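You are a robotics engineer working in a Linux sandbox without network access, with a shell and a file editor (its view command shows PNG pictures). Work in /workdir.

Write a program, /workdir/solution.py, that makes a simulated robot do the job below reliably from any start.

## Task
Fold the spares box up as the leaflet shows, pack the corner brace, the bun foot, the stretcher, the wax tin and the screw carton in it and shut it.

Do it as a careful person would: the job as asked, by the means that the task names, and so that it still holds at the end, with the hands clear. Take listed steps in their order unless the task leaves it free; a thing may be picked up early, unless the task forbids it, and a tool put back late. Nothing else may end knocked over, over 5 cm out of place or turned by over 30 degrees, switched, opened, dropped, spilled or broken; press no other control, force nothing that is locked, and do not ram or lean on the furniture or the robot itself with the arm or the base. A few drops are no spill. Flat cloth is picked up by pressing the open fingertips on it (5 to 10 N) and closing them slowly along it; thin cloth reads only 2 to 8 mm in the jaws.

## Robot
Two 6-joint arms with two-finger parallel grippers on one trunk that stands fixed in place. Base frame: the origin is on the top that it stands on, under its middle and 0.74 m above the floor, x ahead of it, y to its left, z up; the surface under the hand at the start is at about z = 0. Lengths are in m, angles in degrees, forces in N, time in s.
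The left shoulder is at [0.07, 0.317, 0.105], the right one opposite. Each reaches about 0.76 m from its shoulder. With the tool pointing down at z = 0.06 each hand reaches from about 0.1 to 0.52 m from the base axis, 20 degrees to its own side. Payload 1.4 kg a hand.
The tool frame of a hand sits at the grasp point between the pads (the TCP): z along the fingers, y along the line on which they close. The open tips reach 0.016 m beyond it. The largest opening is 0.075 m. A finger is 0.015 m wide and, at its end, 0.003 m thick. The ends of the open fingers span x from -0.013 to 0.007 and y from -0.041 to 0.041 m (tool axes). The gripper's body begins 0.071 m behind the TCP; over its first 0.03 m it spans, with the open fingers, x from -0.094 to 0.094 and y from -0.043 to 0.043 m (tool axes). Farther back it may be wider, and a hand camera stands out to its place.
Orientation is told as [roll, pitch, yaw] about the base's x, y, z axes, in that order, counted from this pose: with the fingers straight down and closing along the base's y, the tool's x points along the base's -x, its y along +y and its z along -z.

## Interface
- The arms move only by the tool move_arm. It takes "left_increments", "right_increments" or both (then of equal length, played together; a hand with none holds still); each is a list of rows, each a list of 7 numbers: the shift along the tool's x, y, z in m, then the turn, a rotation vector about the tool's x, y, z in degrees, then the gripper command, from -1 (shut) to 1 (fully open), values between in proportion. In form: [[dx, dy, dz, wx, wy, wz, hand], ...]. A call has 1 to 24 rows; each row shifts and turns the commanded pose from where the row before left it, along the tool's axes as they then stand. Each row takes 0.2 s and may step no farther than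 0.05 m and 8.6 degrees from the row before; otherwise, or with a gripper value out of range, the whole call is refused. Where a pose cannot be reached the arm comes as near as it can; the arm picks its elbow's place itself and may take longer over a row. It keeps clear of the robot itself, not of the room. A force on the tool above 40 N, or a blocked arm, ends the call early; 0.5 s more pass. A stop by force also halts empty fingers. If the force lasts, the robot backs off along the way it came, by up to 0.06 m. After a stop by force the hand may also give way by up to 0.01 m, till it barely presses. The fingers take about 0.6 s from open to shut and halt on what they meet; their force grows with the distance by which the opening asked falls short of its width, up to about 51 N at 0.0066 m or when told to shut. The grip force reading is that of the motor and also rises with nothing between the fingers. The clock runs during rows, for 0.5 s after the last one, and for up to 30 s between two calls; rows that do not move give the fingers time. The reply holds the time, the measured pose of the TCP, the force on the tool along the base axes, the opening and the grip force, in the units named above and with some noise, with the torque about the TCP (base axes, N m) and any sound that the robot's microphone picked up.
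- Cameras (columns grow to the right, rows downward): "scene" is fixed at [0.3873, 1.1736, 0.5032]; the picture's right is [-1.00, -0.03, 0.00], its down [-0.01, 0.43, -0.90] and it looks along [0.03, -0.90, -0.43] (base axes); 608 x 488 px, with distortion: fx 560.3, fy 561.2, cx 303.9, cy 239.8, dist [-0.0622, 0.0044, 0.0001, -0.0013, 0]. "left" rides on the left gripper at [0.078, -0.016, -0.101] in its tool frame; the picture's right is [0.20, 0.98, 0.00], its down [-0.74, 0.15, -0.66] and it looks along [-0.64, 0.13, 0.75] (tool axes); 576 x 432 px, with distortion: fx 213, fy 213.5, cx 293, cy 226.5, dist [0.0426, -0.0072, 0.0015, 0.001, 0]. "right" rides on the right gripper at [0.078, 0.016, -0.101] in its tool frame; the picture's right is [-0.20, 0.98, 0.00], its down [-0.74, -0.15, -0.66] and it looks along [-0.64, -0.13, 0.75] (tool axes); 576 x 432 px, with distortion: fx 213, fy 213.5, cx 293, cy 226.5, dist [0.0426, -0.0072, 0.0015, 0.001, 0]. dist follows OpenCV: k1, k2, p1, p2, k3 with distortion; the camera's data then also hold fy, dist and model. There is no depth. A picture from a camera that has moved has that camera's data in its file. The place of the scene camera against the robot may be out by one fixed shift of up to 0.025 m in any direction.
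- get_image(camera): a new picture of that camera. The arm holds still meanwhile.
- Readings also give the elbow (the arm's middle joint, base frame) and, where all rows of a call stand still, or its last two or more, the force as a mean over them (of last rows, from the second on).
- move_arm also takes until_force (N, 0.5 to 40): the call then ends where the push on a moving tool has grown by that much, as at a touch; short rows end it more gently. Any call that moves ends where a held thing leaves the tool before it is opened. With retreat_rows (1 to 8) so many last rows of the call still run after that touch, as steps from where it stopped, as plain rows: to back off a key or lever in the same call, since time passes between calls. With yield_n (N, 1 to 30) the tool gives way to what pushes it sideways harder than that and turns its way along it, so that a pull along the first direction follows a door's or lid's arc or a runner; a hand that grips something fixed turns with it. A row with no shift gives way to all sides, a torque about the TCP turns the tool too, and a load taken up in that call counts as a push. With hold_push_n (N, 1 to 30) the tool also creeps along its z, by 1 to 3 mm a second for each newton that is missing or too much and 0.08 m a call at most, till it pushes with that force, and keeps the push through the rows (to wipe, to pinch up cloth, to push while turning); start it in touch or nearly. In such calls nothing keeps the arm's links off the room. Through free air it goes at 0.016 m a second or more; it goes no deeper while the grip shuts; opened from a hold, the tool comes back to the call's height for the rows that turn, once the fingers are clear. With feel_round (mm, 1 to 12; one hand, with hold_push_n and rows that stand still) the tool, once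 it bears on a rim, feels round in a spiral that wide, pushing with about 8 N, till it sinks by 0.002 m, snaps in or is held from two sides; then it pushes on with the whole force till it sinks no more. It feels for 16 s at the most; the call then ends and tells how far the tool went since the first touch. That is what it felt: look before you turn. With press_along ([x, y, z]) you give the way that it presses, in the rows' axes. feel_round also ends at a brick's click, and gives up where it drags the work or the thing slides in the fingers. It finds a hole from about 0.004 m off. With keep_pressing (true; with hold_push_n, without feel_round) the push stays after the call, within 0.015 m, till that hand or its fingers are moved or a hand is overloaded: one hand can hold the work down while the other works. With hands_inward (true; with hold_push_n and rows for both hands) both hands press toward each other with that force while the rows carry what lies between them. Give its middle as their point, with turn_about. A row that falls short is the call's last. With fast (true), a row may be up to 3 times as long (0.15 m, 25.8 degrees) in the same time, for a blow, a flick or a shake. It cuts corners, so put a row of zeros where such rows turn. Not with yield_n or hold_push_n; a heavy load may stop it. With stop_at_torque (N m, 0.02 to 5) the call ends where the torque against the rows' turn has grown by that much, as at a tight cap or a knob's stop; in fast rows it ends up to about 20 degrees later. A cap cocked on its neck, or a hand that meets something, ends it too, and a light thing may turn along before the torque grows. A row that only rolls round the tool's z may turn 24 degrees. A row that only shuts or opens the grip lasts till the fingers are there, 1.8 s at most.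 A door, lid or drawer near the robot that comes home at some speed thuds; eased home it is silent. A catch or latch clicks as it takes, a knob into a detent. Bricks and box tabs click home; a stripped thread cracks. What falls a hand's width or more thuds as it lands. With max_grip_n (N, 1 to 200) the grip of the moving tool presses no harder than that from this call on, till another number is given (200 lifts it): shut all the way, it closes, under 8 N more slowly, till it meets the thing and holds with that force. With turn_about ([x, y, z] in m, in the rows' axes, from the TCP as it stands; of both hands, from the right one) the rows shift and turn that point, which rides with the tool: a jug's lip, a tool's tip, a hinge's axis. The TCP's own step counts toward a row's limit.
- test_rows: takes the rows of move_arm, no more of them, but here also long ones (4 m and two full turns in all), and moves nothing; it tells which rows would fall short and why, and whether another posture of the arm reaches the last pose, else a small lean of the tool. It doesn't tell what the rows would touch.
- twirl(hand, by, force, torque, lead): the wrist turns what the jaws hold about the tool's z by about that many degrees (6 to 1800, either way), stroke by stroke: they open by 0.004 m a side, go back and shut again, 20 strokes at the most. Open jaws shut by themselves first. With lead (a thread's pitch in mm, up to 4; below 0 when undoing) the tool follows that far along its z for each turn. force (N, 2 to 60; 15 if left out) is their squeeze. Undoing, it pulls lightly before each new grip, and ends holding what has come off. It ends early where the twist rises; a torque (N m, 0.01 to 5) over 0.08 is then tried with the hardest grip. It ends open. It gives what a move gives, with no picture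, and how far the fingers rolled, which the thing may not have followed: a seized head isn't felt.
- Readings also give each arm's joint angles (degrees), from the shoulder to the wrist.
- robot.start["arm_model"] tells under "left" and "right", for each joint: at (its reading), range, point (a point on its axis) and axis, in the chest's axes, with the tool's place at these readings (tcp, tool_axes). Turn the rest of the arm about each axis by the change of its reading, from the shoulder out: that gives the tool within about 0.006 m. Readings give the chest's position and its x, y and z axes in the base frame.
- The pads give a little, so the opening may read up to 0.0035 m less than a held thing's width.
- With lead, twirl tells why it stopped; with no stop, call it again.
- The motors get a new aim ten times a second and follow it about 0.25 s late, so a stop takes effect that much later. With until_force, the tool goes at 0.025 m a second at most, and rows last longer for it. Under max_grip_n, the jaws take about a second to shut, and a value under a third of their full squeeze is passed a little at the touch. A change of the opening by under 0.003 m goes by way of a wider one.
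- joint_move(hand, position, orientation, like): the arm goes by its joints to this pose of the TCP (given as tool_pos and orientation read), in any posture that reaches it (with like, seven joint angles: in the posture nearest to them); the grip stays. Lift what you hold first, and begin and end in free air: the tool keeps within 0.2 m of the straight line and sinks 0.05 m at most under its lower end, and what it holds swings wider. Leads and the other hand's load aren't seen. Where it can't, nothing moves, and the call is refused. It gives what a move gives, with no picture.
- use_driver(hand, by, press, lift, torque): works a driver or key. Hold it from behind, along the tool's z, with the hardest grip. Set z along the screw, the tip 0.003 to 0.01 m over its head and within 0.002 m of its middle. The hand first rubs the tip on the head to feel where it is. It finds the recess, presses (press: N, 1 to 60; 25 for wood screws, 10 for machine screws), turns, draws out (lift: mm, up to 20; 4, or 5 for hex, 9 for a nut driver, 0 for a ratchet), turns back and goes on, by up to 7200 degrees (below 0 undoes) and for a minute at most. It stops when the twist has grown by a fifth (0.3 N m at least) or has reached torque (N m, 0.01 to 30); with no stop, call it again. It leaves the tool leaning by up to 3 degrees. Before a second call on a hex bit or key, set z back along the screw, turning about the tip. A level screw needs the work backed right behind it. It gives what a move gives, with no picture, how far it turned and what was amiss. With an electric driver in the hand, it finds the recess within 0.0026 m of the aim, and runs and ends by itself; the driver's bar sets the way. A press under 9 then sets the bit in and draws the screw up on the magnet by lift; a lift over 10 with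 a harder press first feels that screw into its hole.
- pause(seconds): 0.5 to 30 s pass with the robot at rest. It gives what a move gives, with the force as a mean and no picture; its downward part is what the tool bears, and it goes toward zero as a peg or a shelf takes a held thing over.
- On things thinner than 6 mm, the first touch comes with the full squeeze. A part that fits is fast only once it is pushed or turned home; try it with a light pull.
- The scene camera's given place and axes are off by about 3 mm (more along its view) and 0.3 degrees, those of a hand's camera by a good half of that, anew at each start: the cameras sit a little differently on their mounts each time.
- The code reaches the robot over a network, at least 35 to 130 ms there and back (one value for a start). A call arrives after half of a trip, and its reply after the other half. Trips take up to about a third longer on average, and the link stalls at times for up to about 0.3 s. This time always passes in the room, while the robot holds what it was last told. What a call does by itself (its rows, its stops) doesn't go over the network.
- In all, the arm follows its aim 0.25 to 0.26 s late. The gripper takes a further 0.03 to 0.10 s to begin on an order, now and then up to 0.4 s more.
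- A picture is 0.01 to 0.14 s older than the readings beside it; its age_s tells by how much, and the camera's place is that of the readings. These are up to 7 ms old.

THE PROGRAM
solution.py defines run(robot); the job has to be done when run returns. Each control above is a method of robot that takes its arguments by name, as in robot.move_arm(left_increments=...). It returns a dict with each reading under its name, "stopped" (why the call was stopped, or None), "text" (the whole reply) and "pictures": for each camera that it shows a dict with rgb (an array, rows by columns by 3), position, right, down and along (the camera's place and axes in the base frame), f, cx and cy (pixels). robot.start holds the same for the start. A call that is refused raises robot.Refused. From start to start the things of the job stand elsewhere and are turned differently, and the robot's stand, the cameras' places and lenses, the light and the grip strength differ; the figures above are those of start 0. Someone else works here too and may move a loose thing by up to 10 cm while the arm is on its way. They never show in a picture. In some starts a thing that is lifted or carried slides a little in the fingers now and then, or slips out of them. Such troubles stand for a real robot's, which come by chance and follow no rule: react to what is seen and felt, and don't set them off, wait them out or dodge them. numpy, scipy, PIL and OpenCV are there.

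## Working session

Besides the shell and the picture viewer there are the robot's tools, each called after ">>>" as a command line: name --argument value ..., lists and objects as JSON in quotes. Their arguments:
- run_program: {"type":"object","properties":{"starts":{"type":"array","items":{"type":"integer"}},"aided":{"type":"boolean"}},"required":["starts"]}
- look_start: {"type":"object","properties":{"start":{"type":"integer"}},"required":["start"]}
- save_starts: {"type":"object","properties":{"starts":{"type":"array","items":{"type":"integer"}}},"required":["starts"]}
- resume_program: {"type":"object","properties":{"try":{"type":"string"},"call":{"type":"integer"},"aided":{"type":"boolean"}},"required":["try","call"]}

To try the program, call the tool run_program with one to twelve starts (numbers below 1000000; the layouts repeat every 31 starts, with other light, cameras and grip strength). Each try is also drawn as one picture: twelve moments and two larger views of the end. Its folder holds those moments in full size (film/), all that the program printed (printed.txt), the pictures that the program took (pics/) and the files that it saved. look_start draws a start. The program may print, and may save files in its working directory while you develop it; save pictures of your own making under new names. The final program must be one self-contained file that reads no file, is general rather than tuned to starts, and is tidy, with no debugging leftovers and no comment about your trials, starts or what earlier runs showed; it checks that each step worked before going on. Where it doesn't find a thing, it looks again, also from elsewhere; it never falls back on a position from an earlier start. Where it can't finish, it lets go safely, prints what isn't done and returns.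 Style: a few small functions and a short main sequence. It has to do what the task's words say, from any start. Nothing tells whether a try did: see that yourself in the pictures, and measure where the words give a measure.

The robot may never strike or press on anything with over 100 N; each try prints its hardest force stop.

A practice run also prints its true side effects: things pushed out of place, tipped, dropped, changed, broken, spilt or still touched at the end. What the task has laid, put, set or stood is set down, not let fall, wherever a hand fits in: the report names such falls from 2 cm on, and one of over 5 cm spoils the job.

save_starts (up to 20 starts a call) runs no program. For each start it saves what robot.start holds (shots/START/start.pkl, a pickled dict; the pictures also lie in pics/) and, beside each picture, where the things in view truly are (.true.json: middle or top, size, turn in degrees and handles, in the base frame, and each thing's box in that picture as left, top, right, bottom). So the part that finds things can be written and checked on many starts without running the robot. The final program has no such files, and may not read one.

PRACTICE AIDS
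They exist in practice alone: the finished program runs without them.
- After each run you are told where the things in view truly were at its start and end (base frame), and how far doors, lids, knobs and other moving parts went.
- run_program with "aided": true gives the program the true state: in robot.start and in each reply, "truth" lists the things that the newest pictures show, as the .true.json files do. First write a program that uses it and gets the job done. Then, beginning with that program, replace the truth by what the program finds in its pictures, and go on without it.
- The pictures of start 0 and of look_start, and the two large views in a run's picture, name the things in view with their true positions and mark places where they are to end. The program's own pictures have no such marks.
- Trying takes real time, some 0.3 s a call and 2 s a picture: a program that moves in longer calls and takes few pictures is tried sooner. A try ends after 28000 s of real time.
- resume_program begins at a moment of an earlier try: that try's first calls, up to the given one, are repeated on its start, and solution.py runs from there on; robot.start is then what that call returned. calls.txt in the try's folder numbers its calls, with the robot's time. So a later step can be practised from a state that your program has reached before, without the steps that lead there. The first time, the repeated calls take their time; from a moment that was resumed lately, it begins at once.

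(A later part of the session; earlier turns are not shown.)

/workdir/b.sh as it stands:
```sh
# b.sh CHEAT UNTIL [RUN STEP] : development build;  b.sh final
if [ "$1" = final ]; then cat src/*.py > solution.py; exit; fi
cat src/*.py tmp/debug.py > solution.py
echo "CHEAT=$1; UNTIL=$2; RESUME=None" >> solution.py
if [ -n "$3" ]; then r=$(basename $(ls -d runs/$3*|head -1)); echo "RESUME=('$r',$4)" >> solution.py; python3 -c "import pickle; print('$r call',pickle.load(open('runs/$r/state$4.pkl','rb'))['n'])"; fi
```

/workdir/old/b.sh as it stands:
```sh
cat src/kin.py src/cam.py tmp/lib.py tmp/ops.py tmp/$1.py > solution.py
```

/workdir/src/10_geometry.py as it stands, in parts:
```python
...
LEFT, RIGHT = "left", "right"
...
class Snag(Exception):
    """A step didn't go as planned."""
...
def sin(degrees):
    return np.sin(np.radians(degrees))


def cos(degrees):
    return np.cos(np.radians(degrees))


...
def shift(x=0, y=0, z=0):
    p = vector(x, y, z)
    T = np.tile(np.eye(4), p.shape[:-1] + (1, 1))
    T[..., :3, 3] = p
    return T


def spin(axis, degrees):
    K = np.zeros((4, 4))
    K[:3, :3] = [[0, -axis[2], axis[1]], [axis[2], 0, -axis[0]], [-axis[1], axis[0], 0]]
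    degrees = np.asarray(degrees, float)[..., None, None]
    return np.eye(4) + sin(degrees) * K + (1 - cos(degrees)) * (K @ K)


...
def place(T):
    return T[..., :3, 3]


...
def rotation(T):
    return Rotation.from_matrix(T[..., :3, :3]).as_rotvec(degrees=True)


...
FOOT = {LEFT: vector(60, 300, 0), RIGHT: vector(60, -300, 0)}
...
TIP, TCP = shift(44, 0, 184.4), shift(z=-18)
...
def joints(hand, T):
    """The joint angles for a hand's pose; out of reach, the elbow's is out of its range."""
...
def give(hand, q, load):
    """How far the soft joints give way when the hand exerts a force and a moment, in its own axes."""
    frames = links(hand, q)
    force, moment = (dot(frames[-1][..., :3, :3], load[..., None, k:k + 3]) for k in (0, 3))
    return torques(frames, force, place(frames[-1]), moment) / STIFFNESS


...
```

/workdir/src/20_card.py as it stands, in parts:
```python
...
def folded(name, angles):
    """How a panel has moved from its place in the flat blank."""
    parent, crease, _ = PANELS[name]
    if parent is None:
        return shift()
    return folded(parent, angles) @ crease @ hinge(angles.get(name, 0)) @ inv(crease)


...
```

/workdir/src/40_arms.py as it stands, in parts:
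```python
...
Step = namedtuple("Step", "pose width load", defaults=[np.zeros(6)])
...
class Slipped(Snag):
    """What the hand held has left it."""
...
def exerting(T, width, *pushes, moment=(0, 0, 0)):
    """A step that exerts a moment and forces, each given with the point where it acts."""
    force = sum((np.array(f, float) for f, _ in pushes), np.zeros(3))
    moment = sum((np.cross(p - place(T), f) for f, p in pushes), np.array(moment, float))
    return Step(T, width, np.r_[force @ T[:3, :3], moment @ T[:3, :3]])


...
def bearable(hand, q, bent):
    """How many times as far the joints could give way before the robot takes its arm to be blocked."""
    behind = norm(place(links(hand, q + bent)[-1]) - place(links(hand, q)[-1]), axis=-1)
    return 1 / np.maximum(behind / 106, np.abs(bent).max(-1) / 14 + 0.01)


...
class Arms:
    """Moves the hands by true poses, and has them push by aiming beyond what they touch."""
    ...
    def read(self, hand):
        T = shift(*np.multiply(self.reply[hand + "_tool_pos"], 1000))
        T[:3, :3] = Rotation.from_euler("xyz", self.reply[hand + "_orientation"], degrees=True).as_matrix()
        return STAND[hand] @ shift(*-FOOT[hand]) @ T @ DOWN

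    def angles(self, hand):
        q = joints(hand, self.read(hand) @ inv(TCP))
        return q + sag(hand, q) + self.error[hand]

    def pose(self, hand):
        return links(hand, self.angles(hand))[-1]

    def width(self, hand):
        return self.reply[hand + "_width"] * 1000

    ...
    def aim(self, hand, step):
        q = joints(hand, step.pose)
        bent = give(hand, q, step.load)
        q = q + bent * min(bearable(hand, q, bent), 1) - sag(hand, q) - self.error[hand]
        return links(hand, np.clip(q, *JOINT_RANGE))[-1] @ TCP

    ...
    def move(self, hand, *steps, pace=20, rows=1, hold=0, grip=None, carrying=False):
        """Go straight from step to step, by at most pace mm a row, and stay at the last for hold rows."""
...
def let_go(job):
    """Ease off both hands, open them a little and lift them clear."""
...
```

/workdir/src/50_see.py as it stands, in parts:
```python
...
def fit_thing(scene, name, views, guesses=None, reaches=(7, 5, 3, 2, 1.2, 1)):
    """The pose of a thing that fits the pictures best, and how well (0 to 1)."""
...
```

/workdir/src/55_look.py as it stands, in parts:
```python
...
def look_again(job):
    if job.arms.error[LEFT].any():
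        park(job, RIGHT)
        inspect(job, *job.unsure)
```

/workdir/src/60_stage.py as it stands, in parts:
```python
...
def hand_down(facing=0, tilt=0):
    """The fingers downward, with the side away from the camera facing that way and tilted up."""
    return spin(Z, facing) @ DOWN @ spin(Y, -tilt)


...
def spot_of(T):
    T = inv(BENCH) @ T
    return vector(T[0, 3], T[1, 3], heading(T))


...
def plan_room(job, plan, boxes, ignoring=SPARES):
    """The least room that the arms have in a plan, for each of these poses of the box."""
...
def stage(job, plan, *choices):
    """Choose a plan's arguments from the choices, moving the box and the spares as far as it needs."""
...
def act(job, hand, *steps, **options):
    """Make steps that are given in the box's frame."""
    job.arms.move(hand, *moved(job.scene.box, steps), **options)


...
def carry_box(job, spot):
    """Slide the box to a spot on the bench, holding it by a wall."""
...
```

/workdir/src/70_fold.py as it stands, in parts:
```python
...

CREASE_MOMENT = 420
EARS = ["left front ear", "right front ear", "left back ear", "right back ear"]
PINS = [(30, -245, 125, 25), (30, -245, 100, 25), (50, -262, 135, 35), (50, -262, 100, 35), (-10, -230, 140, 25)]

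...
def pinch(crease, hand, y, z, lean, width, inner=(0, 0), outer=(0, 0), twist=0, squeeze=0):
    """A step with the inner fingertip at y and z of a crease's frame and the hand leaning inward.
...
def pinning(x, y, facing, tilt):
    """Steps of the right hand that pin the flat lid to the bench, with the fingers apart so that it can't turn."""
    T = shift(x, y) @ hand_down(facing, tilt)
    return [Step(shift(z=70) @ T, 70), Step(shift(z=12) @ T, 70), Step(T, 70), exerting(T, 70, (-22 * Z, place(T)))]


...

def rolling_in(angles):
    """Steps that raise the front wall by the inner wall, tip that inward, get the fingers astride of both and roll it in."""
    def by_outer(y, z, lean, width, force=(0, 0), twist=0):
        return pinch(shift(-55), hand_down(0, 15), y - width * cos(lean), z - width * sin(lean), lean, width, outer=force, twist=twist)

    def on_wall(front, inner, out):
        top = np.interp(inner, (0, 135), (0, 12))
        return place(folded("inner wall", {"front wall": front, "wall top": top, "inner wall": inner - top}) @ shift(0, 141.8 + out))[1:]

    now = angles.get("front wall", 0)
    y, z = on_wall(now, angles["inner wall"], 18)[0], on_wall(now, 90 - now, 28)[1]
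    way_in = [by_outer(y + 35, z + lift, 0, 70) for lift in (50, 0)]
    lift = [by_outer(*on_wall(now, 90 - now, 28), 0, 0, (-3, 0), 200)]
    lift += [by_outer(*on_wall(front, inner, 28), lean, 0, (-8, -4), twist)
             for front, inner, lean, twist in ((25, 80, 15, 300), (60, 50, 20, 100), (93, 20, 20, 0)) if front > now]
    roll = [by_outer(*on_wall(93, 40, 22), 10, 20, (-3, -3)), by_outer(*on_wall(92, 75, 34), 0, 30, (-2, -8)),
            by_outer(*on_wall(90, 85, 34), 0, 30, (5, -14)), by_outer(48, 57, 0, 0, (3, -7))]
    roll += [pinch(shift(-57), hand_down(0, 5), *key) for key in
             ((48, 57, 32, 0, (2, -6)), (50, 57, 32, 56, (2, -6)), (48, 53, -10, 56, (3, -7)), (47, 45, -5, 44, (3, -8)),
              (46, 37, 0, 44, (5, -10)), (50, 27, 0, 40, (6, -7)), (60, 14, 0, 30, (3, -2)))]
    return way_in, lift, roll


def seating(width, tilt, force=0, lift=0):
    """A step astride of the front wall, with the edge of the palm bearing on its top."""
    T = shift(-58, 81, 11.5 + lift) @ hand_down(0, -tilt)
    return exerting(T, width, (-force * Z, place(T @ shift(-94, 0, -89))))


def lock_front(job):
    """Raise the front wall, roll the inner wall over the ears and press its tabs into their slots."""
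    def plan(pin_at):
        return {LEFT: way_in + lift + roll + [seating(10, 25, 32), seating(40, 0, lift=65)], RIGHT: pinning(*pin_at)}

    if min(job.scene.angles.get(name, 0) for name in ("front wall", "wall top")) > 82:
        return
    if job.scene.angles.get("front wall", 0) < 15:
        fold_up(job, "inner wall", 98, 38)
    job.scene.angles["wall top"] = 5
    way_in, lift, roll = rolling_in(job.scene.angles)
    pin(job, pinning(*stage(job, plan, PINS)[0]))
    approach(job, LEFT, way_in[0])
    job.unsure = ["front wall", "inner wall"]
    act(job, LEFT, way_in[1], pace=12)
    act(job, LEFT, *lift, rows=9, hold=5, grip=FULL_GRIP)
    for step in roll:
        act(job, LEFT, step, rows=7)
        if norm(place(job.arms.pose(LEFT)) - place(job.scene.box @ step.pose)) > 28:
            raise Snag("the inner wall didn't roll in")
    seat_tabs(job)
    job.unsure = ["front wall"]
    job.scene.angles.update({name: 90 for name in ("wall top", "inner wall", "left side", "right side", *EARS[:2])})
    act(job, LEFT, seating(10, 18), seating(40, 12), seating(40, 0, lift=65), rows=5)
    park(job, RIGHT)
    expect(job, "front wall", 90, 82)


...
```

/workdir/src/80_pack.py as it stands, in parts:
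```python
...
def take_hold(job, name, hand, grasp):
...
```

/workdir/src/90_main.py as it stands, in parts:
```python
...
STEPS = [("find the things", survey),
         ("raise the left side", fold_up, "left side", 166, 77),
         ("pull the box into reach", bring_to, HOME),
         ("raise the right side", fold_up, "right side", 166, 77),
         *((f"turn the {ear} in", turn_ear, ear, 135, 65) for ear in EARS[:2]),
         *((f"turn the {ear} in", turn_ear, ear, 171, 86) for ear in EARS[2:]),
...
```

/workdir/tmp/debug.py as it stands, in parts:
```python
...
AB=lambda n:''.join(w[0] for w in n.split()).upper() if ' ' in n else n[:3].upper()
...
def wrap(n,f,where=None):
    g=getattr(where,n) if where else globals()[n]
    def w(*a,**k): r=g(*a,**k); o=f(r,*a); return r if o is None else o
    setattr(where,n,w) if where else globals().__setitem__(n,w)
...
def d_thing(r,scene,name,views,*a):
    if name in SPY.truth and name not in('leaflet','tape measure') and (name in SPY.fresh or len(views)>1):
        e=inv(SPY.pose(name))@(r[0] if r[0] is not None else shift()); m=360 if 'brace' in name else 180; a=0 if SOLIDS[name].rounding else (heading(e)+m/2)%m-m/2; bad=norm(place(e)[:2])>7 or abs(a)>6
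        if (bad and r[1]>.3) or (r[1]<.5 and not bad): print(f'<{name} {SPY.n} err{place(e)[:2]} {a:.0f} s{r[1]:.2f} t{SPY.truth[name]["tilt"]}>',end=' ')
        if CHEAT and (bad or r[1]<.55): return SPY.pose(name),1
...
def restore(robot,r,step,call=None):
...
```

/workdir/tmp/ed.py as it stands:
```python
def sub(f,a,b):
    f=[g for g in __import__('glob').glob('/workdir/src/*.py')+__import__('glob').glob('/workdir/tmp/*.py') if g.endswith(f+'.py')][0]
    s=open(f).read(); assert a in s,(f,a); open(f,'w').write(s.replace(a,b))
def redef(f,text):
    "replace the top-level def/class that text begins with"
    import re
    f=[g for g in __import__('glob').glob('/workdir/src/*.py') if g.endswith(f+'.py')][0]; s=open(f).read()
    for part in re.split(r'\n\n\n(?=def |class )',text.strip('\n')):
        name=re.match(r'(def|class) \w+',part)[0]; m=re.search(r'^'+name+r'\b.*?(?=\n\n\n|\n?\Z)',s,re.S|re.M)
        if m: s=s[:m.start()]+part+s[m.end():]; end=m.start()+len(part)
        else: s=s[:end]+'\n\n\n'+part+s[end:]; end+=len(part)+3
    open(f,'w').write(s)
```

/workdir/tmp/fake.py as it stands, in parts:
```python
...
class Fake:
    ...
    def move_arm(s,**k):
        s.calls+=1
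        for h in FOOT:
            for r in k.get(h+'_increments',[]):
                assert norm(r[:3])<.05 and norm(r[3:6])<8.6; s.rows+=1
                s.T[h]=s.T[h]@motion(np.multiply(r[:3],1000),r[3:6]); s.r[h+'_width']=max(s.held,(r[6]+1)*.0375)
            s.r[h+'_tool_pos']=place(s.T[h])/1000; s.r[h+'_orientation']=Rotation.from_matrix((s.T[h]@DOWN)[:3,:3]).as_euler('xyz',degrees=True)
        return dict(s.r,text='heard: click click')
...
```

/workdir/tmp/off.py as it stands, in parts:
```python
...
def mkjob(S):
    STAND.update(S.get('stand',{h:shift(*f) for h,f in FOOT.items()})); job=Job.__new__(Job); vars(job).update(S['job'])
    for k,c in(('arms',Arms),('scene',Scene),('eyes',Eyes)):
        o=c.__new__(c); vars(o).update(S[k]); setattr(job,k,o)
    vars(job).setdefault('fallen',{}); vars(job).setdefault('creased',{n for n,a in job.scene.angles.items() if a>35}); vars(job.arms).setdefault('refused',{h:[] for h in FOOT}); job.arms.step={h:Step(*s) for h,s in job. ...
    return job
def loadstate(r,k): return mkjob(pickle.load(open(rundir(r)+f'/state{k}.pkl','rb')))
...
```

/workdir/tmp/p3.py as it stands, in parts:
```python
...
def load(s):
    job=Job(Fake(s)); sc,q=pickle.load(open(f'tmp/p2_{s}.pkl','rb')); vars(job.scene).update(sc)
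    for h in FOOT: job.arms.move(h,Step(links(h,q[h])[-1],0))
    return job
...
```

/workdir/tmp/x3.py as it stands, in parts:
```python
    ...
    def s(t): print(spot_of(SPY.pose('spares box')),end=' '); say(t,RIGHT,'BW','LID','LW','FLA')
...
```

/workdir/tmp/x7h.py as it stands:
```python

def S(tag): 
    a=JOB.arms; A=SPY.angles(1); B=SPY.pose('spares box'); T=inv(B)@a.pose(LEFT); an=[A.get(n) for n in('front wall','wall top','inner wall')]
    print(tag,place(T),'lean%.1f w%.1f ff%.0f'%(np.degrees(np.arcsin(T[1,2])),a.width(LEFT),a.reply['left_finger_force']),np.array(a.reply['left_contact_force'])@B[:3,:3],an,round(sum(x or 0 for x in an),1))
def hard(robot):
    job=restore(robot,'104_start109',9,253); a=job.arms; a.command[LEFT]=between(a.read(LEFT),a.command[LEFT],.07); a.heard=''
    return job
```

```bash
cd /workdir && cat > tmp/blk.py <<'E'
exec(open('/workdir/tmp/off.py').read())
f=lambda x:' '.join('%d'%round(v) for v in np.ravel(x))
R=[]
for d in sorted(sum((glob.glob(f'/workdir/runs/{int(r):03d}_*') for r in range(85,105)),[])):
    try: L,err=pickle.load(open(d+'/log.pkl','rb')); j=mkjob(pickle.load(open(d+'/state9.pkl','rb')))
    except Exception as e: continue
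    a=j.arms; best=None
    for n,st,step,rep,hs in L:
        if not hs: continue
        h=hs[0]; s=Step(*step[h])
        bl='blocked' in (rep['stopped'] or '')
        if not bl and not ('seat_tabs' in st and h==LEFT and s.load.any()): continue
        a.reply=rep; C=a.aim(h,s); q=joints(h,s.pose); bent=give(h,q,s.load)
        r=(norm(place(C-a.read(h))),f(joints(h,C@inv(TCP))-joints(h,a.read(h)@inv(TCP))),round(float(bearable(h,q,bent)),2),f(bent),round(norm(rotation(inv(C)@a.read(h)))))
        if bl: print('BLOCKED',d[-11:],n,st[-2:],h,r)
        elif best is None or r[0]>best[0]: best=r
    if best: R.append(best)
R.sort(); [print(r) for r in R[::6]+R[-5:]]
E
python3 tmp/blk.py; cat runs/103_start107/pics/293_left.json | head -c 900
```

```text
BLOCKED 086_start22 565 [] right (np.float64(120.07529020671308), '1 5 2 12 0 -2', 1.24, '0 3 2 8 -1 -1', 19)
BLOCKED /086_start9 547 [] right (np.float64(118.79415198490835), '1 5 2 12 0 -2', 1.23, '0 3 2 8 -1 -1', 19)
BLOCKED 101_start28 539 ['shut', 'press_home'] right (np.float64(75.93874214630121), '0 4 1 8 2 1', 1.33, '0 3 2 7 1 1', 12)
(np.float64(62.126216291265536), '0 8 5 -4 1 -2', 1.66, '0 8 5 -4 1 0', 9)
(np.float64(64.9875558890919), '0 8 6 -7 1 -1', 1.64, '0 8 5 -4 1 0', 7)
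(np.float64(66.03933541245223), '0 8 5 -5 0 -1', 1.61, '0 9 5 -4 1 0', 8)
(np.float64(66.56410167647319), '0 8 5 -4 1 -2', 1.57, '0 9 5 -4 1 0', 10)
(np.float64(67.09960436913745), '0 8 5 -5 0 -2', 1.6, '0 9 5 -4 1 0', 8)
(np.float64(67.96100856787406), '0 9 5 -5 1 -2', 1.57, '0 9 5 -4 1 0', 8)
(np.float64(68.89907384360077), '0 9 5 -7 1 -2', 1.55, '0 9 5 -4 1 0', 7)
(np.float64(69.32937131107852), '0 10 4 -5 0 -2', 1.53, '0 9 5 -4 1 0', 8)
(np.float64(70.56833145376241), '0 9 5 -7 1 -2', 1.53, '0 9 5 -4 1 0', 8)
(np.float64(71.37051652225685), '0 10 5 -6 1 -2', 1.51, '0 9 5 -4 1 0', 9)
(np.float64(74.59571746070294), '0 9 6 -7 1 -2', 1.46, '0 9 5 -4 1 0', 8)
(np.float64(71.98820274296587), '0 9 5 -5 0 -1', 1.49, '0 9 5 -3 1 0', 8)
(np.float64(72.7203612038117), '0 9 6 -4 0 0', 1.44, '0 9 5 -4 1 0', 11)
(np.float64(72.77815572706996), '0 9 6 -7 1 -1', 1.5, '0 9 5 -4 1 0', 7)
(np.float64(73.18337406149956), '0 10 5 -6 0 -2', 1.5, '0 9 5 -4 1 0', 8)
(np.float64(74.59571746070294), '0 9 6 -7 1 -2', 1.46, '0 9 5 -4 1 0', 8)
{"position": [0.3988, 0.4549, 0.1759], "right": [0.4772, 0.8668, -0.1446], "down": [0.6448, -0.2335, 0.7278], "along": [0.5972, -0.4405, -0.6704], "f": 213.0, "cx": 293.0, "cy": 226.5, "fy": 213.5, "dist": [0.0426, -0.0072, 0.0015, 0.001, 0], "model": "radial", "age_s": 0.041}
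```

```bash
cd /workdir && cat > solution.py <<'E'
def run(robot):
    def show(r):
        print([l for l in r['text'].split('\n') if not l.startswith(('right_','chest'))], [(t['name'][11:],t['now']) for t in r.get('truth',[]) if 'now' in t and 'wall' in t['name']],[(t['centre'],t['yaw']) for t in r.get('truth',[]) if t['name']=='spares box'])
    show(robot.start)
    show(robot.move_arm(left_increments=[[0,0,0,0,0,0,-1]]*11))
E
```

```text
(no output)
```

>>> resume_program --try "103_start107" --call 309 --aided true

```text
start 107: the program ran to its end; ended at 735 s after 1 calls; force stops 0; side effects: spares front is still touched; spares inner is still touched; spares lid is still touched; spares roll is still touched; picture: runs/109_start107/film.png
truly, at the start (base frame, m): spares box middle [0.28, 0.282, 0.002], turned 147.0 degrees; corner brace middle [0.629, 0.548, 0.016], turned 54.0 degrees; spares box inside top [0.279, 0.281, 0.003], turned 147.0 degrees; bun foot middle [0.563, 0.352, 0.014], turned 56.0 degrees; stretcher middle [0.38, 0.543, 0.011], turned 132.0 degrees; wax tin middle [0.404, -0.233, 0.011], turned -46.0 degrees; screw carton middle [0.179, -0.224, 0.013], turned 120.0 degrees; spares box right front ear middle [0.234, 0.444, 0.002], turned to -0.0 degrees (shut 90.0, open 0.0); spares box right side middle [0.174, 0.352, 0.002], turned to 0.0 degrees (shut 90.0, open 0.0); tape measure middle [0.128, -0.141, 0.019], turned -49.0 degrees; spares box inner wall middle [0.371, 0.422, 0.002], turned to -0.0 degrees (shut 90.0, open 0.0); spares box wall top middle [0.356, 0.399, 0.002], turned to -0.0 degrees (shut 90.0, open 0.0); spares box front wall middle [0.34, 0.374, 0.002], turned to -0.0 degrees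 (shut 90.0, open 0.0); spares box right back ear middle [0.114, 0.26, 0.002], turned to 0.0 degrees (shut 90.0, open 0.0); spares box left lid wing middle [0.259, 0.036, 0.002], turned to 0.0 degrees (shut 90.0, open 0.0); spares box lid flap middle [0.109, 0.019, 0.002], turned to 0.0 degrees (shut 90.0, open 0.0)
truly, at the end (base frame, m): spares box middle [0.373, 0.267, 0.003], turned 135.0 degrees; corner brace middle [0.629, 0.548, 0.016], turned 54.0 degrees; spares box inside top [0.372, 0.266, 0.005], turned 135.0 degrees; bun foot middle [0.521, 0.479, 0.014], turned 76.0 degrees; stretcher middle [0.41, 0.584, 0.011], turned 16.0 degrees; wax tin middle [0.404, -0.233, 0.011], turned -46.0 degrees; screw carton middle [0.179, -0.224, 0.013], turned 120.0 degrees; spares box right front ear middle [0.379, 0.376, 0.029], turned to 89.6 degrees (shut 90.0, open 0.0); spares box lid middle [0.221, 0.116, 0.003], turned to 0.5 degrees (shut 90.0, open 0.0); spares box inner wall middle [0.428, 0.322, 0.03], turned to 109.8 degrees (shut 90.0, open 0.0); spares box front wall middle [0.433, 0.326, 0.028], turned to 90.0 degrees (shut 90.0, open 0.0); spares box wall top middle [0.431, 0.324, 0.054], turned to 70.3 degrees (shut 90.0, open 0.0); spares box lid flap middle [0.15, 0.045, 0.002], turned to 0.6 degrees (shut 90.0, open 0.0); spares box left lid wing middle [0.301, 0.031, 0.003], turned to 0.9 degrees (shut 90.0, open 0.0); spares box right side middle [0.301, 0.339, 0.03], turned to 88.4 degrees (shut 90.0, open 0.0); spares box left front ear middle [0.482, 0.273, 0.028], turned to 89.6 degrees (shut 90.0, open 0.0)
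truly, parts that move: spares box right front ear turns from 90 (shut) to 0 (open) degrees: -0 at the start, -17.1 to 136 on the way, 89.6 at the end; spares box right side turns from 90 (shut) to 0 (open) degrees: 0 at the start, 0 to 142.4 on the way, 88.4 at the end; spares box inner wall turns from 90 (shut) to 0 (open) degrees: -0 at the start, -0 to 122.9 on the way, 109.8 at the end; spares box wall top turns from 90 (shut) to 0 (open) degrees: -0 at the start, -2.2 to 70.3 on the way, 70.3 at the end; spares box front wall turns from 90 (shut) to 0 (open) degrees: -0 at the start, -0.5 to 91 on the way, 90 at the end; spares box right back ear turns from 90 (shut) to 0 (open) degrees: 0 at the start, -17.1 to 166.4 on the way, 90.5 at the end; spares box left lid wing turns from 90 (shut) to 0 (open) degrees: 0 at the start, 0 to 1.2 on the way, 0.9 at the end; spares box lid flap turns from 90 (shut) to 0 (open) degrees: 0 at the start, 0 to 0.6 on the way, 0.6 at the end
['time_s: 733.5', 'left_tool_pos: [0.3922, 0.3622, 0.0398]', 'left_orientation: [-1.5, 30.0, -45.7]', 'left_contact_force: [-0.5, 0.8, 35.0]', 'left_mean force: [-0.28, 1.57, 34.61]', 'left_torque: [-2.96, -3.09, -0.24]', 'left_width: 0.0107', 'left_finger_force: 3.7', 'left_joint angles: [2.9, 44.9, 0.0, 73.2, 85.9, 108.6, -38.3]', 'left_elbow: [0.2662, 0.289, 0.2921]', "left joints allow a turn about the tool's z of: [80.0, -160.0]"] [('inner wall', 107.5), ('front wall', 89.7), ('wall top', 69.9)] [([0.376, 0.267, 0.002], 136.0)]
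['time_s: 734.8', 'left_tool_pos: [0.3938, 0.3633, 0.0464]', 'left_orientation: [-1.9, 29.4, -46.9]', 'left_contact_force: [-0.3, -0.9, 3.1]', 'left_mean force: [-4.34, 2.74, 34.1]', 'left_torque: [-0.35, -0.46, -0.16]', 'left_width: 0.0086', 'left_finger_force: 47.0', 'left_joint angles: [2.8, 44.1, 0.0, 72.7, 86.5, 108.5, -39.8]', 'left_elbow: [0.2641, 0.2901, 0.295]', "left joints allow a turn about the tool's z of: [80.0, -160.0]", 'stops so far: 1', 'stopped in row 4 (left hand): the arm was blocked; the commanded pose is now the measured one'] [('inner wall', 109.8), ('front wall', 90.0), ('wall top', 70.3)] [([0.373, 0.267, 0.003], 135.0)]
```

```bash
cd /workdir && python3 - <<'E'
exec(open('tmp/ed.py').read())
redef('fold','''
def seating(width, tilt, force=0, lift=0):
    """A step astride of the front wall, with the edge of the palm bearing on its top and the fingertips then leaning outward."""
    T = shift(-58, 81, 11.5 + lift) @ spin(X, force / 10) @ hand_down(0, -tilt)
    return exerting(T, width, (-force * Z, place(T @ shift(-94, 0, -89))))
''')
redef('fold','''
def seat_tabs(job):
    """Squeeze the two walls together, bear on their top and ease the grip, until both tabs have clicked."""
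    job.arms.heard = ""
    act(job, LEFT, seating(0, 12), rows=7, hold=8)
    if not 5.5 < job.arms.width(LEFT) < 14 or job.arms.pose(LEFT)[2, 3] > 32:
        raise Snag("the fingers aren't astride of the front wall")
    for force in (32, 30, 28, 32, 33, 30):
        with suppress(Snag):
            if force == 32:
                act(job, LEFT, seating(10.5, 18), seating(10.5, 25, 5), seating(10.5, 25, force), rows=7, hold=5)
            act(job, LEFT, seating(0, 25), seating(0, 25, force), rows=8, hold=2)
            act(job, LEFT, seating(9.5, 25, force), hold=10)
        if job.arms.heard.count("click") >= 2:
            return
    raise Snag("the tabs didn't click into their slots")
''')
E
cat > tmp/x7.py <<'E'
wrap('act',lambda r,*a:S('a'))
def run(robot):
    job=restore(robot,'104_start107',9); a=job.arms; a.heard=''
    job.scene.box=SPY.pose('spares box')@shift(-1,2)
    a.reply=SPY.move_arm(left_increments=[[0,0,0,0,0,0,-1]]*11)
    for h in FOOT: a.command[h]=a.read(h); a.step[h]=Step(a.pose(h),0 if h==LEFT else 70)
    S('0')
    for force in (30,28):
        with suppress(Snag):
            act(job, LEFT, seating(0, 25), seating(0, 25, force), rows=8, hold=2)
            act(job, LEFT, seating(9.5, 25, force), hold=10)
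E
sh b.sh 0 None; cat tmp/x7h.py tmp/x7.py >> solution.py
```

```text
(no output)
```

>>> resume_program --try "103_start107" --call 309 --aided true

```text
start 107: the program ran to its end; ended at 749 s after 5 calls; force stops 0; side effects: spares front is still touched; spares lid is still touched; spares roll is still touched; picture: runs/110_start107/film.png
truly, at the start (base frame, m): spares box middle [0.28, 0.282, 0.002], turned 147.0 degrees; corner brace middle [0.629, 0.548, 0.016], turned 54.0 degrees; spares box inside top [0.279, 0.281, 0.003], turned 147.0 degrees; bun foot middle [0.563, 0.352, 0.014], turned 56.0 degrees; stretcher middle [0.38, 0.543, 0.011], turned 132.0 degrees; wax tin middle [0.404, -0.233, 0.011], turned -46.0 degrees; screw carton middle [0.179, -0.224, 0.013], turned 120.0 degrees; spares box right front ear middle [0.234, 0.444, 0.002], turned to -0.0 degrees (shut 90.0, open 0.0); spares box right side middle [0.174, 0.352, 0.002], turned to 0.0 degrees (shut 90.0, open 0.0); tape measure middle [0.128, -0.141, 0.019], turned -49.0 degrees; spares box inner wall middle [0.371, 0.422, 0.002], turned to -0.0 degrees (shut 90.0, open 0.0); spares box wall top middle [0.356, 0.399, 0.002], turned to -0.0 degrees (shut 90.0, open 0.0); spares box front wall middle [0.34, 0.374, 0.002], turned to -0.0 degrees (shut 90.0, open 0.0); spares box right back ear middle [0.114, 0.26, 0.002], turned to 0.0 degrees (shut 90.0, open 0.0); spares box left lid wing middle [0.259, 0.036, 0.002], turned to 0.0 degrees (shut 90.0, open 0.0); spares box lid flap middle [0.109, 0.019, 0.002], turned to 0.0 degrees (shut 90.0, open 0.0)
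truly, at the end (base frame, m): spares box middle [0.373, 0.265, 0.002], turned 136.0 degrees; corner brace middle [0.629, 0.548, 0.016], turned 54.0 degrees; spares box inside top [0.372, 0.264, 0.003], turned 136.0 degrees; bun foot middle [0.521, 0.479, 0.014], turned 76.0 degrees; stretcher middle [0.41, 0.584, 0.011], turned 16.0 degrees; wax tin middle [0.404, -0.233, 0.011], turned -46.0 degrees; screw carton middle [0.179, -0.224, 0.013], turned 120.0 degrees; spares box right front ear middle [0.378, 0.373, 0.027], turned to 89.6 degrees (shut 90.0, open 0.0); spares box lid middle [0.223, 0.112, 0.002], turned to 0.1 degrees (shut 90.0, open 0.0); spares box inner wall middle [0.428, 0.32, 0.027], turned to 89.1 degrees (shut 90.0, open 0.0); spares box front wall middle [0.432, 0.325, 0.027], turned to 89.8 degrees (shut 90.0, open 0.0); spares box wall top middle [0.43, 0.323, 0.052], turned to 91.4 degrees (shut 90.0, open 0.0); spares box lid flap middle [0.153, 0.04, 0.002], turned to 0.6 degrees (shut 90.0, open 0.0); spares box left lid wing middle [0.305, 0.028, 0.002], turned to 0.9 degrees (shut 90.0, open 0.0); spares box right side middle [0.301, 0.336, 0.027], turned to 89.4 degrees (shut 90.0, open 0.0); spares box back wall middle [0.297, 0.187, 0.002], turned to -0.1 degrees (shut 90.0, open 0.0)
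truly, parts that move: spares box right front ear turns from 90 (shut) to 0 (open) degrees: -0 at the start, -0 to 89.8 on the way, 89.6 at the end; spares box right side turns from 90 (shut) to 0 (open) degrees: 0 at the start, 0 to 89.4 on the way, 89.4 at the end; spares box inner wall turns from 90 (shut) to 0 (open) degrees: -0 at the start, -0 to 109.8 on the way, 89.1 at the end; spares box wall top turns from 90 (shut) to 0 (open) degrees: -0 at the start, -0 to 91.4 on the way, 91.4 at the end; spares box front wall turns from 90 (shut) to 0 (open) degrees: -0 at the start, -0 to 90 on the way, 89.8 at the end; spares box right back ear turns from 90 (shut) to 0 (open) degrees: 0 at the start, 0 to 0 on the way, 0 at the end; spares box left lid wing turns from 90 (shut) to 0 (open) degrees: 0 at the start, 0 to 0.9 on the way, 0.9 at the end; spares box lid flap turns from 90 (shut) to 0 (open) degrees: 0 at the start, 0 to 0.6 on the way, 0.6 at the end
0 [-64.  81.  24.] lean-1.1 w8.6 ff47 [ 0. -1.  3.] [90.0, 70.3, 109.8] 270.1
a [-66.  79.  18.] lean-0.6 w8.4 ff47 [-3. -1. 36.] [90.0, 71.1, 109.0] 270.1
!282 ['heard: click, click']
a [-65.  80.  17.] lean0.7 w9.9 ff3 [-1.  1. 34.] [89.7, 91.0, 89.5] 270.2
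a [-65.  80.  18.] lean0.2 w8.8 ff37 [-3. -1. 33.] [89.9, 90.7, 89.9] 270.5
a [-65.  80.  18.] lean0.6 w9.9 ff1 [-1. -1. 33.] [89.8, 91.4, 89.1] 270.3
```

```bash
cd /workdir && cat > tmp/t3.py <<'E'
exec(open('/workdir/tmp/off.py').read())
for r in ('104.107','104.109','98.11','100.37','102.4'):
    j=loadstate(r,9); print(r,spot_of(j.scene.box))
    for tilt in (15,25,35):
      for lean in (-20,-30):
        def by_outer(y, z, lean, width, force=(0, 0), twist=0):
            return pinch(shift(-55), hand_down(0, tilt), y - width * cos(lean), z - width * sin(lean), lean, width, outer=force, twist=twist)
        st=[by_outer(135,83,lean,70),by_outer(130,33,lean,70),by_outer(87,45,lean,70,(-8,0))]
        print('  ',tilt,lean,[round(float(plan_room(j,{LEFT:[s],RIGHT:pinning(*PINS[0])},j.scene.box))) for s in st],joints(LEFT,j.scene.box@st[0].pose).round())
E
python3 tmp/t3.py
```

```text
104.107 [270.07 195.32   2.36]
   15 -20 [-21, 15, -7] [ 21.  34.  65.  92. -22.  63.]
   15 -30 [-71, -30, -45] [ 23.  47.  46. 108. -26.  67.]
   25 -20 [-3, 16, 8] [ 25.  29.  73.  86. -31.  66.]
   25 -30 [-49, -12, -29] [ 27.  41.  57. 101. -34.  69.]
   35 -20 [14, 16, 16] [ 30.  26.  81.  80. -39.  68.]
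   35 -30 [-30, 5, -13] [ 31.  36.  67.  95. -42.  71.]
104.109 [277.01 180.47  -3.04]
   15 -20 [-19, 16, -7] [ 18.  33.  67.  92. -22.  66.]
   15 -30 [-67, -28, -44] [ 20.  46.  49. 108. -25.  69.]
   25 -20 [-4, 16, 6] [ 23.  29.  74.  87. -30.  69.]
   25 -30 [-49, -12, -31] [ 24.  41.  58. 102. -33.  71.]
   35 -20 [10, 16, 16] [ 27.  26.  81.  83. -39.  72.]
   35 -30 [-33, 2, -18] [ 28.  37.  67.  97. -41.  74.]
98.11 [256.29 204.12   0.13]
   15 -20 [-24, 12, -11] [ 23.  35.  64.  94. -21.  67.]
   15 -30 [-75, -34, -49] [ 24.  49.  44. 111. -24.  70.]
   25 -20 [-9, 14, 1] [ 27.  31.  71.  89. -29.  70.]
   25 -30 [-57, -19, -36] [ 29.  44.  54. 105. -32.  73.]
   35 -20 [4, 14, 13] [ 32.  28.  78.  85. -38.  74.]
   35 -30 [-41, -5, -24] [ 33.  39.  63.  99. -40.  75.]
100.37 [287.59 220.6    6.74]
   15 -20 [-29, 8, -10] [ 22.  38.  59.  93. -23.  59.]
   15 -30 [-87, -40, -49] [ 24.  54.  34. 112. -27.  63.]
   25 -20 [-5, 16, 10] [ 26.  32.  69.  85. -31.  61.]
   25 -30 [-54, -16, -29] [ 28.  45.  51. 101. -35.  64.]
   35 -20 [16, 16, 16] [ 30.  27.  79.  77. -40.  63.]
   35 -30 [-28, 7, -8] [ 31.  38.  63.  93. -43.  66.]
102.4 [288.73 171.39  -4.44]
   15 -20 [-12, 16, 1] [ 16.  34.  67.  92. -22.  65.]
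   15 -30 [-60, -20, -36] [ 17.  47.  49. 108. -25.  68.]
   25 -20 [4, 16, 14] [ 20.  29.  74.  87. -30.  67.]
   25 -30 [-41, -4, -22] [ 21.  41.  59. 102. -33.  70.]
   35 -20 [16, 16, 16] [ 24.  26.  82.  82. -39.  70.]
   35 -30 [-23, 11, -8] [ 26.  37.  68.  96. -41.  72.]
```

```bash
cd /workdir && python3 - <<'E'
exec(open('tmp/ed.py').read())
redef('fold','''
def rolling_in(angles):
    """Steps that raise the front wall by the inner wall, tip that inward, get the fingers astride of both and roll it in."""
    def by_outer(y, z, lean, width, force=(0, 0), twist=0, tilt=15):
        return pinch(shift(-55), hand_down(0, tilt), y - width * cos(lean), z - width * sin(lean), lean, width, outer=force, twist=twist)

    def by_inner(*key):
        return pinch(shift(-57), hand_down(0, 5), *key)

    def on_wall(front, inner, out):
        top = np.interp(inner, (0, 135), (0, 12))
        return place(folded("inner wall", {"front wall": front, "wall top": top, "inner wall": inner - top}) @ shift(0, 141.8 + out))[1:]

    down = [by_inner(47, 45, -5, 44, (3, -8)), by_inner(46, 37, 0, 44, (5, -10)), by_inner(50, 27, 0, 40, (6, -7)), by_inner(60, 14, 0, 30, (3, -2))]
    if angles["wall top"] == SPRUNG_TOP:  # rolled in before: the front wall only needs pushing upright
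        lift = [by_outer(y, z, -20, 75, (-push, 0), tilt=35) for y, z, push in ((122, 36, 0), (104, 41, 3), (87, 45, 7))]
        return [by_outer(136, z, -20, 75, tilt=35) for z in (83, 36)], lift, [by_outer(87, 45, -18, 44, (-7, 0), tilt=30), *down]
    now = angles.get("front wall", 0)
    y, z = on_wall(now, angles["inner wall"], 18)[0], on_wall(now, 90 - now, 28)[1]
    way_in = [by_outer(y + 35, z + lift, 0, 70) for lift in (50, 0)]
    lift = [by_outer(*on_wall(now, 90 - now, 28), 0, 0, (-3, 0), 200)]
    lift += [by_outer(*on_wall(front, inner, 28), lean, 0, (-8, -4), twist)
             for front, inner, lean, twist in ((25, 80, 15, 300), (60, 50, 20, 100), (93, 20, 20, 0)) if front > now]
    inward = [by_outer(*on_wall(93, 40, 22), 10, 20, (-3, -3)), by_outer(*on_wall(92, 75, 34), 0, 30, (-2, -8)),
              by_outer(*on_wall(90, 85, 34), 0, 30, (5, -14)), by_outer(48, 57, 0, 0, (3, -7))]
    astride = [by_inner(48, 57, 32, 0, (2, -6)), by_inner(50, 57, 32, 56, (2, -6)), by_inner(48, 53, -10, 56, (3, -7))]
    return way_in, lift, inward + astride + down
''')
redef('fold','''
def seat_tabs(job):
    """Squeeze the two walls together, bear on their top and ease the grip, until both tabs have clicked."""
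    job.arms.heard = ""
    act(job, LEFT, seating(0, 12), rows=7, hold=8)
    if not 5.5 < job.arms.width(LEFT) < 14 or job.arms.pose(LEFT)[2, 3] > 34:
        raise Snag("the fingers aren't astride of the front wall")
    job.scene.angles["wall top"] = SPRUNG_TOP
    for force in (32, 30, 28, 33, 31):
        with suppress(Snag):
            act(job, LEFT, seating(10.5, 18), seating(10.5, 25, 5), seating(10.5, 25, force), rows=7, hold=5)
        with suppress(Snag):
            act(job, LEFT, seating(0, 25), seating(0, 25, force), rows=8, hold=2)
            act(job, LEFT, seating(9.5, 25, force), hold=10)
        if job.arms.heard.count("click") >= 2:
            return
    raise Snag("the tabs didn't click into their slots")
''')
sub('fold','    job.scene.angles["wall top"] = 5\n','    job.scene.angles["wall top"] = min(job.scene.angles.get("wall top", 5), SPRUNG_TOP)\n')
sub('fold','CREASE_MOMENT = 420\n','CREASE_MOMENT = 420\nSPRUNG_TOP = 39  # where the wall top rests once it has been bent, if the tabs don\'t hold it\n')
E
cat > tmp/x7.py <<'E'
wrap('act',lambda r,j,h,*a:S('a') if h==LEFT else None)
def run(robot):
    job=restore(robot,'104_start107',9); a=job.arms; a.heard=''
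    job.scene.box=SPY.pose('spares box')@shift(-1,2)
    a.reply=SPY.move_arm(left_increments=[[0,0,0,0,0,0,-1]]*11)
    for h in FOOT: a.command[h]=a.read(h); a.step[h]=Step(a.pose(h),0 if h==LEFT else 70)
    job.scene.angles["wall top"] = SPRUNG_TOP; job.unsure = ["front wall", "inner wall"]
    let_go(job); look_again(job); lock_front(job)
E
sh b.sh 0 None; cat tmp/x7h.py tmp/x7.py >> solution.py
```

```text
(no output)
```

>>> resume_program --try "103_start107" --call 309 --aided true

```text
start 107: the program ran to its end; ended at 826 s after 34 calls; force stops 0; side effects: none; picture: runs/111_start107/film.png
truly, at the start (base frame, m): spares box middle [0.28, 0.282, 0.002], turned 147.0 degrees; corner brace middle [0.629, 0.548, 0.016], turned 54.0 degrees; spares box inside top [0.279, 0.281, 0.003], turned 147.0 degrees; bun foot middle [0.563, 0.352, 0.014], turned 56.0 degrees; stretcher middle [0.38, 0.543, 0.011], turned 132.0 degrees; wax tin middle [0.404, -0.233, 0.011], turned -46.0 degrees; screw carton middle [0.179, -0.224, 0.013], turned 120.0 degrees; spares box right front ear middle [0.234, 0.444, 0.002], turned to -0.0 degrees (shut 90.0, open 0.0); spares box right side middle [0.174, 0.352, 0.002], turned to 0.0 degrees (shut 90.0, open 0.0); tape measure middle [0.128, -0.141, 0.019], turned -49.0 degrees; spares box inner wall middle [0.371, 0.422, 0.002], turned to -0.0 degrees (shut 90.0, open 0.0); spares box wall top middle [0.356, 0.399, 0.002], turned to -0.0 degrees (shut 90.0, open 0.0); spares box front wall middle [0.34, 0.374, 0.002], turned to -0.0 degrees (shut 90.0, open 0.0); spares box right back ear middle [0.114, 0.26, 0.002], turned to 0.0 degrees (shut 90.0, open 0.0); spares box left lid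 wing middle [0.259, 0.036, 0.002], turned to 0.0 degrees (shut 90.0, open 0.0); spares box lid flap middle [0.109, 0.019, 0.002], turned to 0.0 degrees (shut 90.0, open 0.0)
truly, at the end (base frame, m): spares box middle [0.373, 0.267, 0.002], turned 132.0 degrees; corner brace middle [0.629, 0.548, 0.016], turned 54.0 degrees; spares box inside top [0.372, 0.266, 0.003], turned 132.0 degrees; bun foot middle [0.521, 0.479, 0.014], turned 76.0 degrees; stretcher middle [0.41, 0.584, 0.011], turned 16.0 degrees; wax tin middle [0.404, -0.233, 0.011], turned -46.0 degrees; screw carton middle [0.179, -0.224, 0.013], turned 120.0 degrees; spares box wall top middle [0.434, 0.321, 0.053], turned to 87.1 degrees (shut 90.0, open 0.0); spares box right side middle [0.306, 0.343, 0.027], turned to 89.3 degrees (shut 90.0, open 0.0); spares box right front ear middle [0.385, 0.375, 0.027], turned to 89.6 degrees (shut 90.0, open 0.0); spares box inner wall middle [0.431, 0.319, 0.028], turned to 92.1 degrees (shut 90.0, open 0.0); spares box right back ear middle [0.265, 0.268, 0.027], turned to 90.5 degrees (shut 90.0, open 0.0); spares box front wall middle [0.436, 0.323, 0.027], turned to 89.4 degrees (shut 90.0, open 0.0); spares box left back ear middle [0.362, 0.159, 0.027], turned to 90.1 degrees (shut 90.0, open 0.0); spares box left side middle [0.441, 0.191, 0.027], turned to 89.3 degrees (shut 90.0, open 0.0); spares box back wall middle [0.291, 0.194, 0.002], turned to -0.0 degrees (shut 90.0, open 0.0)
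truly, parts that move: spares box right front ear turns from 90 (shut) to 0 (open) degrees: -0 at the start, -0 to 94.5 on the way, 89.6 at the end; spares box right side turns from 90 (shut) to 0 (open) degrees: 0 at the start, 0 to 89.3 on the way, 89.3 at the end; spares box inner wall turns from 90 (shut) to 0 (open) degrees: -0 at the start, -0 to 119.8 on the way, 92.1 at the end; spares box wall top turns from 90 (shut) to 0 (open) degrees: -0 at the start, -0 to 90.2 on the way, 87.1 at the end; spares box front wall turns from 90 (shut) to 0 (open) degrees: -0 at the start, -0 to 91 on the way, 89.4 at the end; spares box right back ear turns from 90 (shut) to 0 (open) degrees: 0 at the start, 0 to 90.5 on the way, 90.5 at the end; spares box left lid wing turns from 90 (shut) to 0 (open) degrees: 0 at the start, 0 to 0.9 on the way, 0.9 at the end; spares box lid flap turns from 90 (shut) to 0 (open) degrees: 0 at the start, 0 to 0.6 on the way, 0.6 at the end
FW=50 IW=72 ((30,-245,125,25),) a [-55. 102.  49.] lean-16.0 w75.0 ff0 [0. 2. 0.] [50.6, 39.3, 72.3] 162.2
a [-55.  48.  59.] lean-17.2 w75.0 ff0 [-1.  7.  1.] [91.0, 36.1, 68.1] 195.2
a [-55.  61.  52.] lean-16.8 w44.7 ff3 [0. 7. 1.] [91.0, 36.0, 68.1] 195.1
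a [-56.  72.  38.] lean-4.6 w44.5 ff1 [-1. -3.  5.] [87.9, 32.1, 88.0] 208.0
a [-57.  76.  33.] lean0.9 w44.5 ff2 [ 0. -3.  6.] [88.4, 33.8, 98.2] 220.4
a [-57.  79.  26.] lean1.4 w40.1 ff2 [-0. -6.  5.] [88.7, 40.8, 103.3] 232.8
a [-57.  79.  16.] lean0.8 w32.1 ff0 [ 3. -2.  2.] [89.0, 50.0, 108.0] 247.0
a [-58.  81.  13.] lean-0.2 w8.4 ff34 [-2. -1. -0.] [90.5, 59.7, 119.8] 270.0
a [-65.  78.  17.] lean0.6 w10.5 ff2 [-1.  1. 35.] [89.9, 69.6, 108.7] 268.2
a [-65.  80.  18.] lean1.2 w8.6 ff37 [ 0.  3. 35.] [90.5, 71.2, 108.9] 270.6
!308 ['heard: click, click']
a [-65.  79.  16.] lean1.4 w9.7 ff4 [-2. -0. 34.] [90.5, 90.2, 90.4] 271.1
a [-59.  82.  71.] lean-0.3 w39.9 ff0 [-1.  0.  0.] [89.4, 87.1, 92.1] 268.6
FW=88
```

```bash
cd /workdir && python3 - <<'E'
import glob,re,collections
C=collections.defaultdict(list); N=collections.Counter()
for d in sorted(glob.glob('runs/*')):
    r=int(d[5:8])
    if not 92<=r<=102: continue
    try: t=open(d+'/printed.txt').read()
    except: continue
    parts=re.split(r'\|(\d+)@\d+',t)
    for k,s in zip(parts[1::2],parts[2::2]):
        N[int(k)]+=1
        if 10<=int(k)<=14: continue
        m=[re.sub(r'stopped in row \d+ \(\w+ hand\): |the |\d+| at  N.*|on tool passed its limit| arm fell short','',x)[:34] for x in re.findall(r'Trying again: (.*?)\.\n',s)]
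        if m or 'FAILED' in s: C[int(k)].append((d[5:8]+'.'+d[14:],m,'FAIL'*('FAILED' in s)))
for k in sorted(C):
    print(k,N[k])
    for e in C[k]: print('   ',*e)
E
```

```text
1 68
    095.13 ['left (force on tool passed its lim'] 
    095.3 ['left side stands at only  degrees'] 
    098.25 ['left side stands at only  degrees'] 
    098.26 ['left side stands at only  degrees'] 
    100.41 ['left side stands at only  degrees'] 
    100.48 ['left side stands at only  degrees'] 
    102.23 ['left side stands at only  degrees'] 
    102.7 ['left side stands at only  degrees'] 
2 56
    098.25 ['it slipped from fingers'] 
    100.32 ['stretcher has moved'] 
    102.30 ['corner brace has moved', 'x'] 
    102.7 ['x'] 
3 54
    095.11 ['left (force on tool passed its lim', 'left (force on tool passed its lim'] 
    095.7 ['right side stands at only  degrees'] 
    098.30 ['right side stands at only  degrees'] 
    098.8 ['left (out of reach)'] 
    100.37 ['right side stands at only  degrees'] 
    100.41 ['right side stands at only  degrees'] 
    100.55 ['left (force on tool passed its lim'] 
    101.35 ['left (force on tool passed its lim'] 
    101.53 ['left (force on tool passed its lim', 'left (force on tool passed its lim'] 
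5 54
    095.26 ['right front ear stands at only  de', 'fingers missed card', 'fingers missed card', 'fingers missed card'] FAIL
6 53
    095.13 ['left (out of reach)'] 
    095.5 ['left (out of reach)'] 
    095.7 ['left back ear stands at only  degr'] 
8 53
    095.11 ['left (force on tool passed its lim'] 
    095.15 ['left (force on tool passed its lim'] 
9 53
    095.11 ["inner wall didn't roll in", "inner wall didn't roll in", "inner wall didn't roll in", "inner wall didn't roll in"] FAIL
    095.16 ["inner wall didn't roll in", "inner wall didn't roll in"] 
    095.25 ["inner wall didn't roll in", "inner wall didn't roll in", "inner wall didn't roll in", "inner wall didn't roll in"] FAIL
    095.30 ["inner wall didn't roll in", "inner wall didn't roll in"] 
    095.7 ["inner wall didn't roll in", "inner wall didn't roll in"] 
    098.25 ["inner wall didn't roll in"] 
    101.15 ["inner wall didn't roll in"] 
    102.23 ["inner wall didn't roll in"] 
16 41
    101.21 ['left wing stands at only  degrees'] 
18 41
    095.3 ['flap stands at only  degrees'] 
    100.40 ['left (out of reach)'] 
    101.23 ['flap stands at only  degrees'] 
    102.23 ['flap stands at only  degrees'] 
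    102.24 ['flap stands at only  degrees'] 
20 41
    095.8 ["lid didn't stay shut", 'box has moved', 'box has moved', 'box has moved'] FAIL
```

```bash
cd /workdir && cat > tmp/x8.py <<'E'

import sys
TRIES=6
rng=np.random.default_rng(int.from_bytes(os.urandom(4),'big')); DROPS={}; CUR=[None]; K=[0]
ROWS={1:260,3:260,4:65,5:65,6:70,7:70,8:170,9:220,15:8,16:170,17:260,18:260,19:8,20:230}
PLAN={int(k):rng.uniform(0,ROWS[k]) for k in [*rng.choice([1,3,4,5,6,7,8,9,9,9,16,17,18],4),20]}
_att=attempt
def attempt(job,work,*a):
    K[0]=[i for i,s in enumerate(STEPS) if s[1] is work and all(np.all(x==y) for x,y in zip(s[2:],a))][0]
    return _att(job,work,*a)
wrap('take_hold',lambda r,j,n,h,g:CUR.__setitem__(0,n))
_send=Arms.send
def send(s,hand,aims,carrying,options):
    n=CUR[0]; who=sys._getframe(2).f_code.co_name
    if who=='act' and K[0] in PLAN:
        PLAN[K[0]]-=len(aims)
        if PLAN[K[0]]<0:
            k=max(1,int(len(aims)+PLAN.pop(K[0]))); _send(s,hand,aims[:k],carrying,options); f=sys._getframe(3)
            s.step[hand]=Step(s.pose(hand),s.step[hand].width); print(f'INJ@{SPY.n} {f.f_code.co_name}+{f.f_lineno-f.f_code.co_firstlineno} {k}/{len(aims)}',end=' ')
            raise Snag('i')
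    if carrying and who=='travel' and not DROPS.get(n) and rng.random()<.3:
        DROPS[n]=1; k=max(1,int(len(aims)*rng.uniform(.05,.8))); rest=[(T,s.width(hand)+22) for T,w in aims[k:k+3]]
        try: _send(s,hand,aims[:k]+rest,True,options)
        except Slipped: pass
        s.step[hand]=Step(s.pose(hand),0); s.move(hand,s.step[hand],hold=3); print(f'DROP {AB(n)}@{SPY.n}',place(inv(JOB.scene.box)@s.pose(hand)),end=' ')
        raise Slipped('x')
    return _send(s,hand,aims,carrying,options)
Arms.send=send
E
cat > s.sh <<'E'
sh b.sh 0 None; cat tmp/$1.py >> solution.py; sed -i 's/^wrap(.stage.*//; s/^wrap(.carry_box.*//; s/^wrap(.take_hold.,lambda r,j,n,h,g:print.*//; s/; wrap(.fit_thing.,d_thing)/; wrap("recognise",lambda r,j,*a:d_thing(r,j.scene,*a))/; s/Trying again: {snag}\./~{str(snag)[:60]}/' solution.py; python3 -c "import solution"
E
sh s.sh x8; cp -r src tmp/src112
```

```text
(no output)
```

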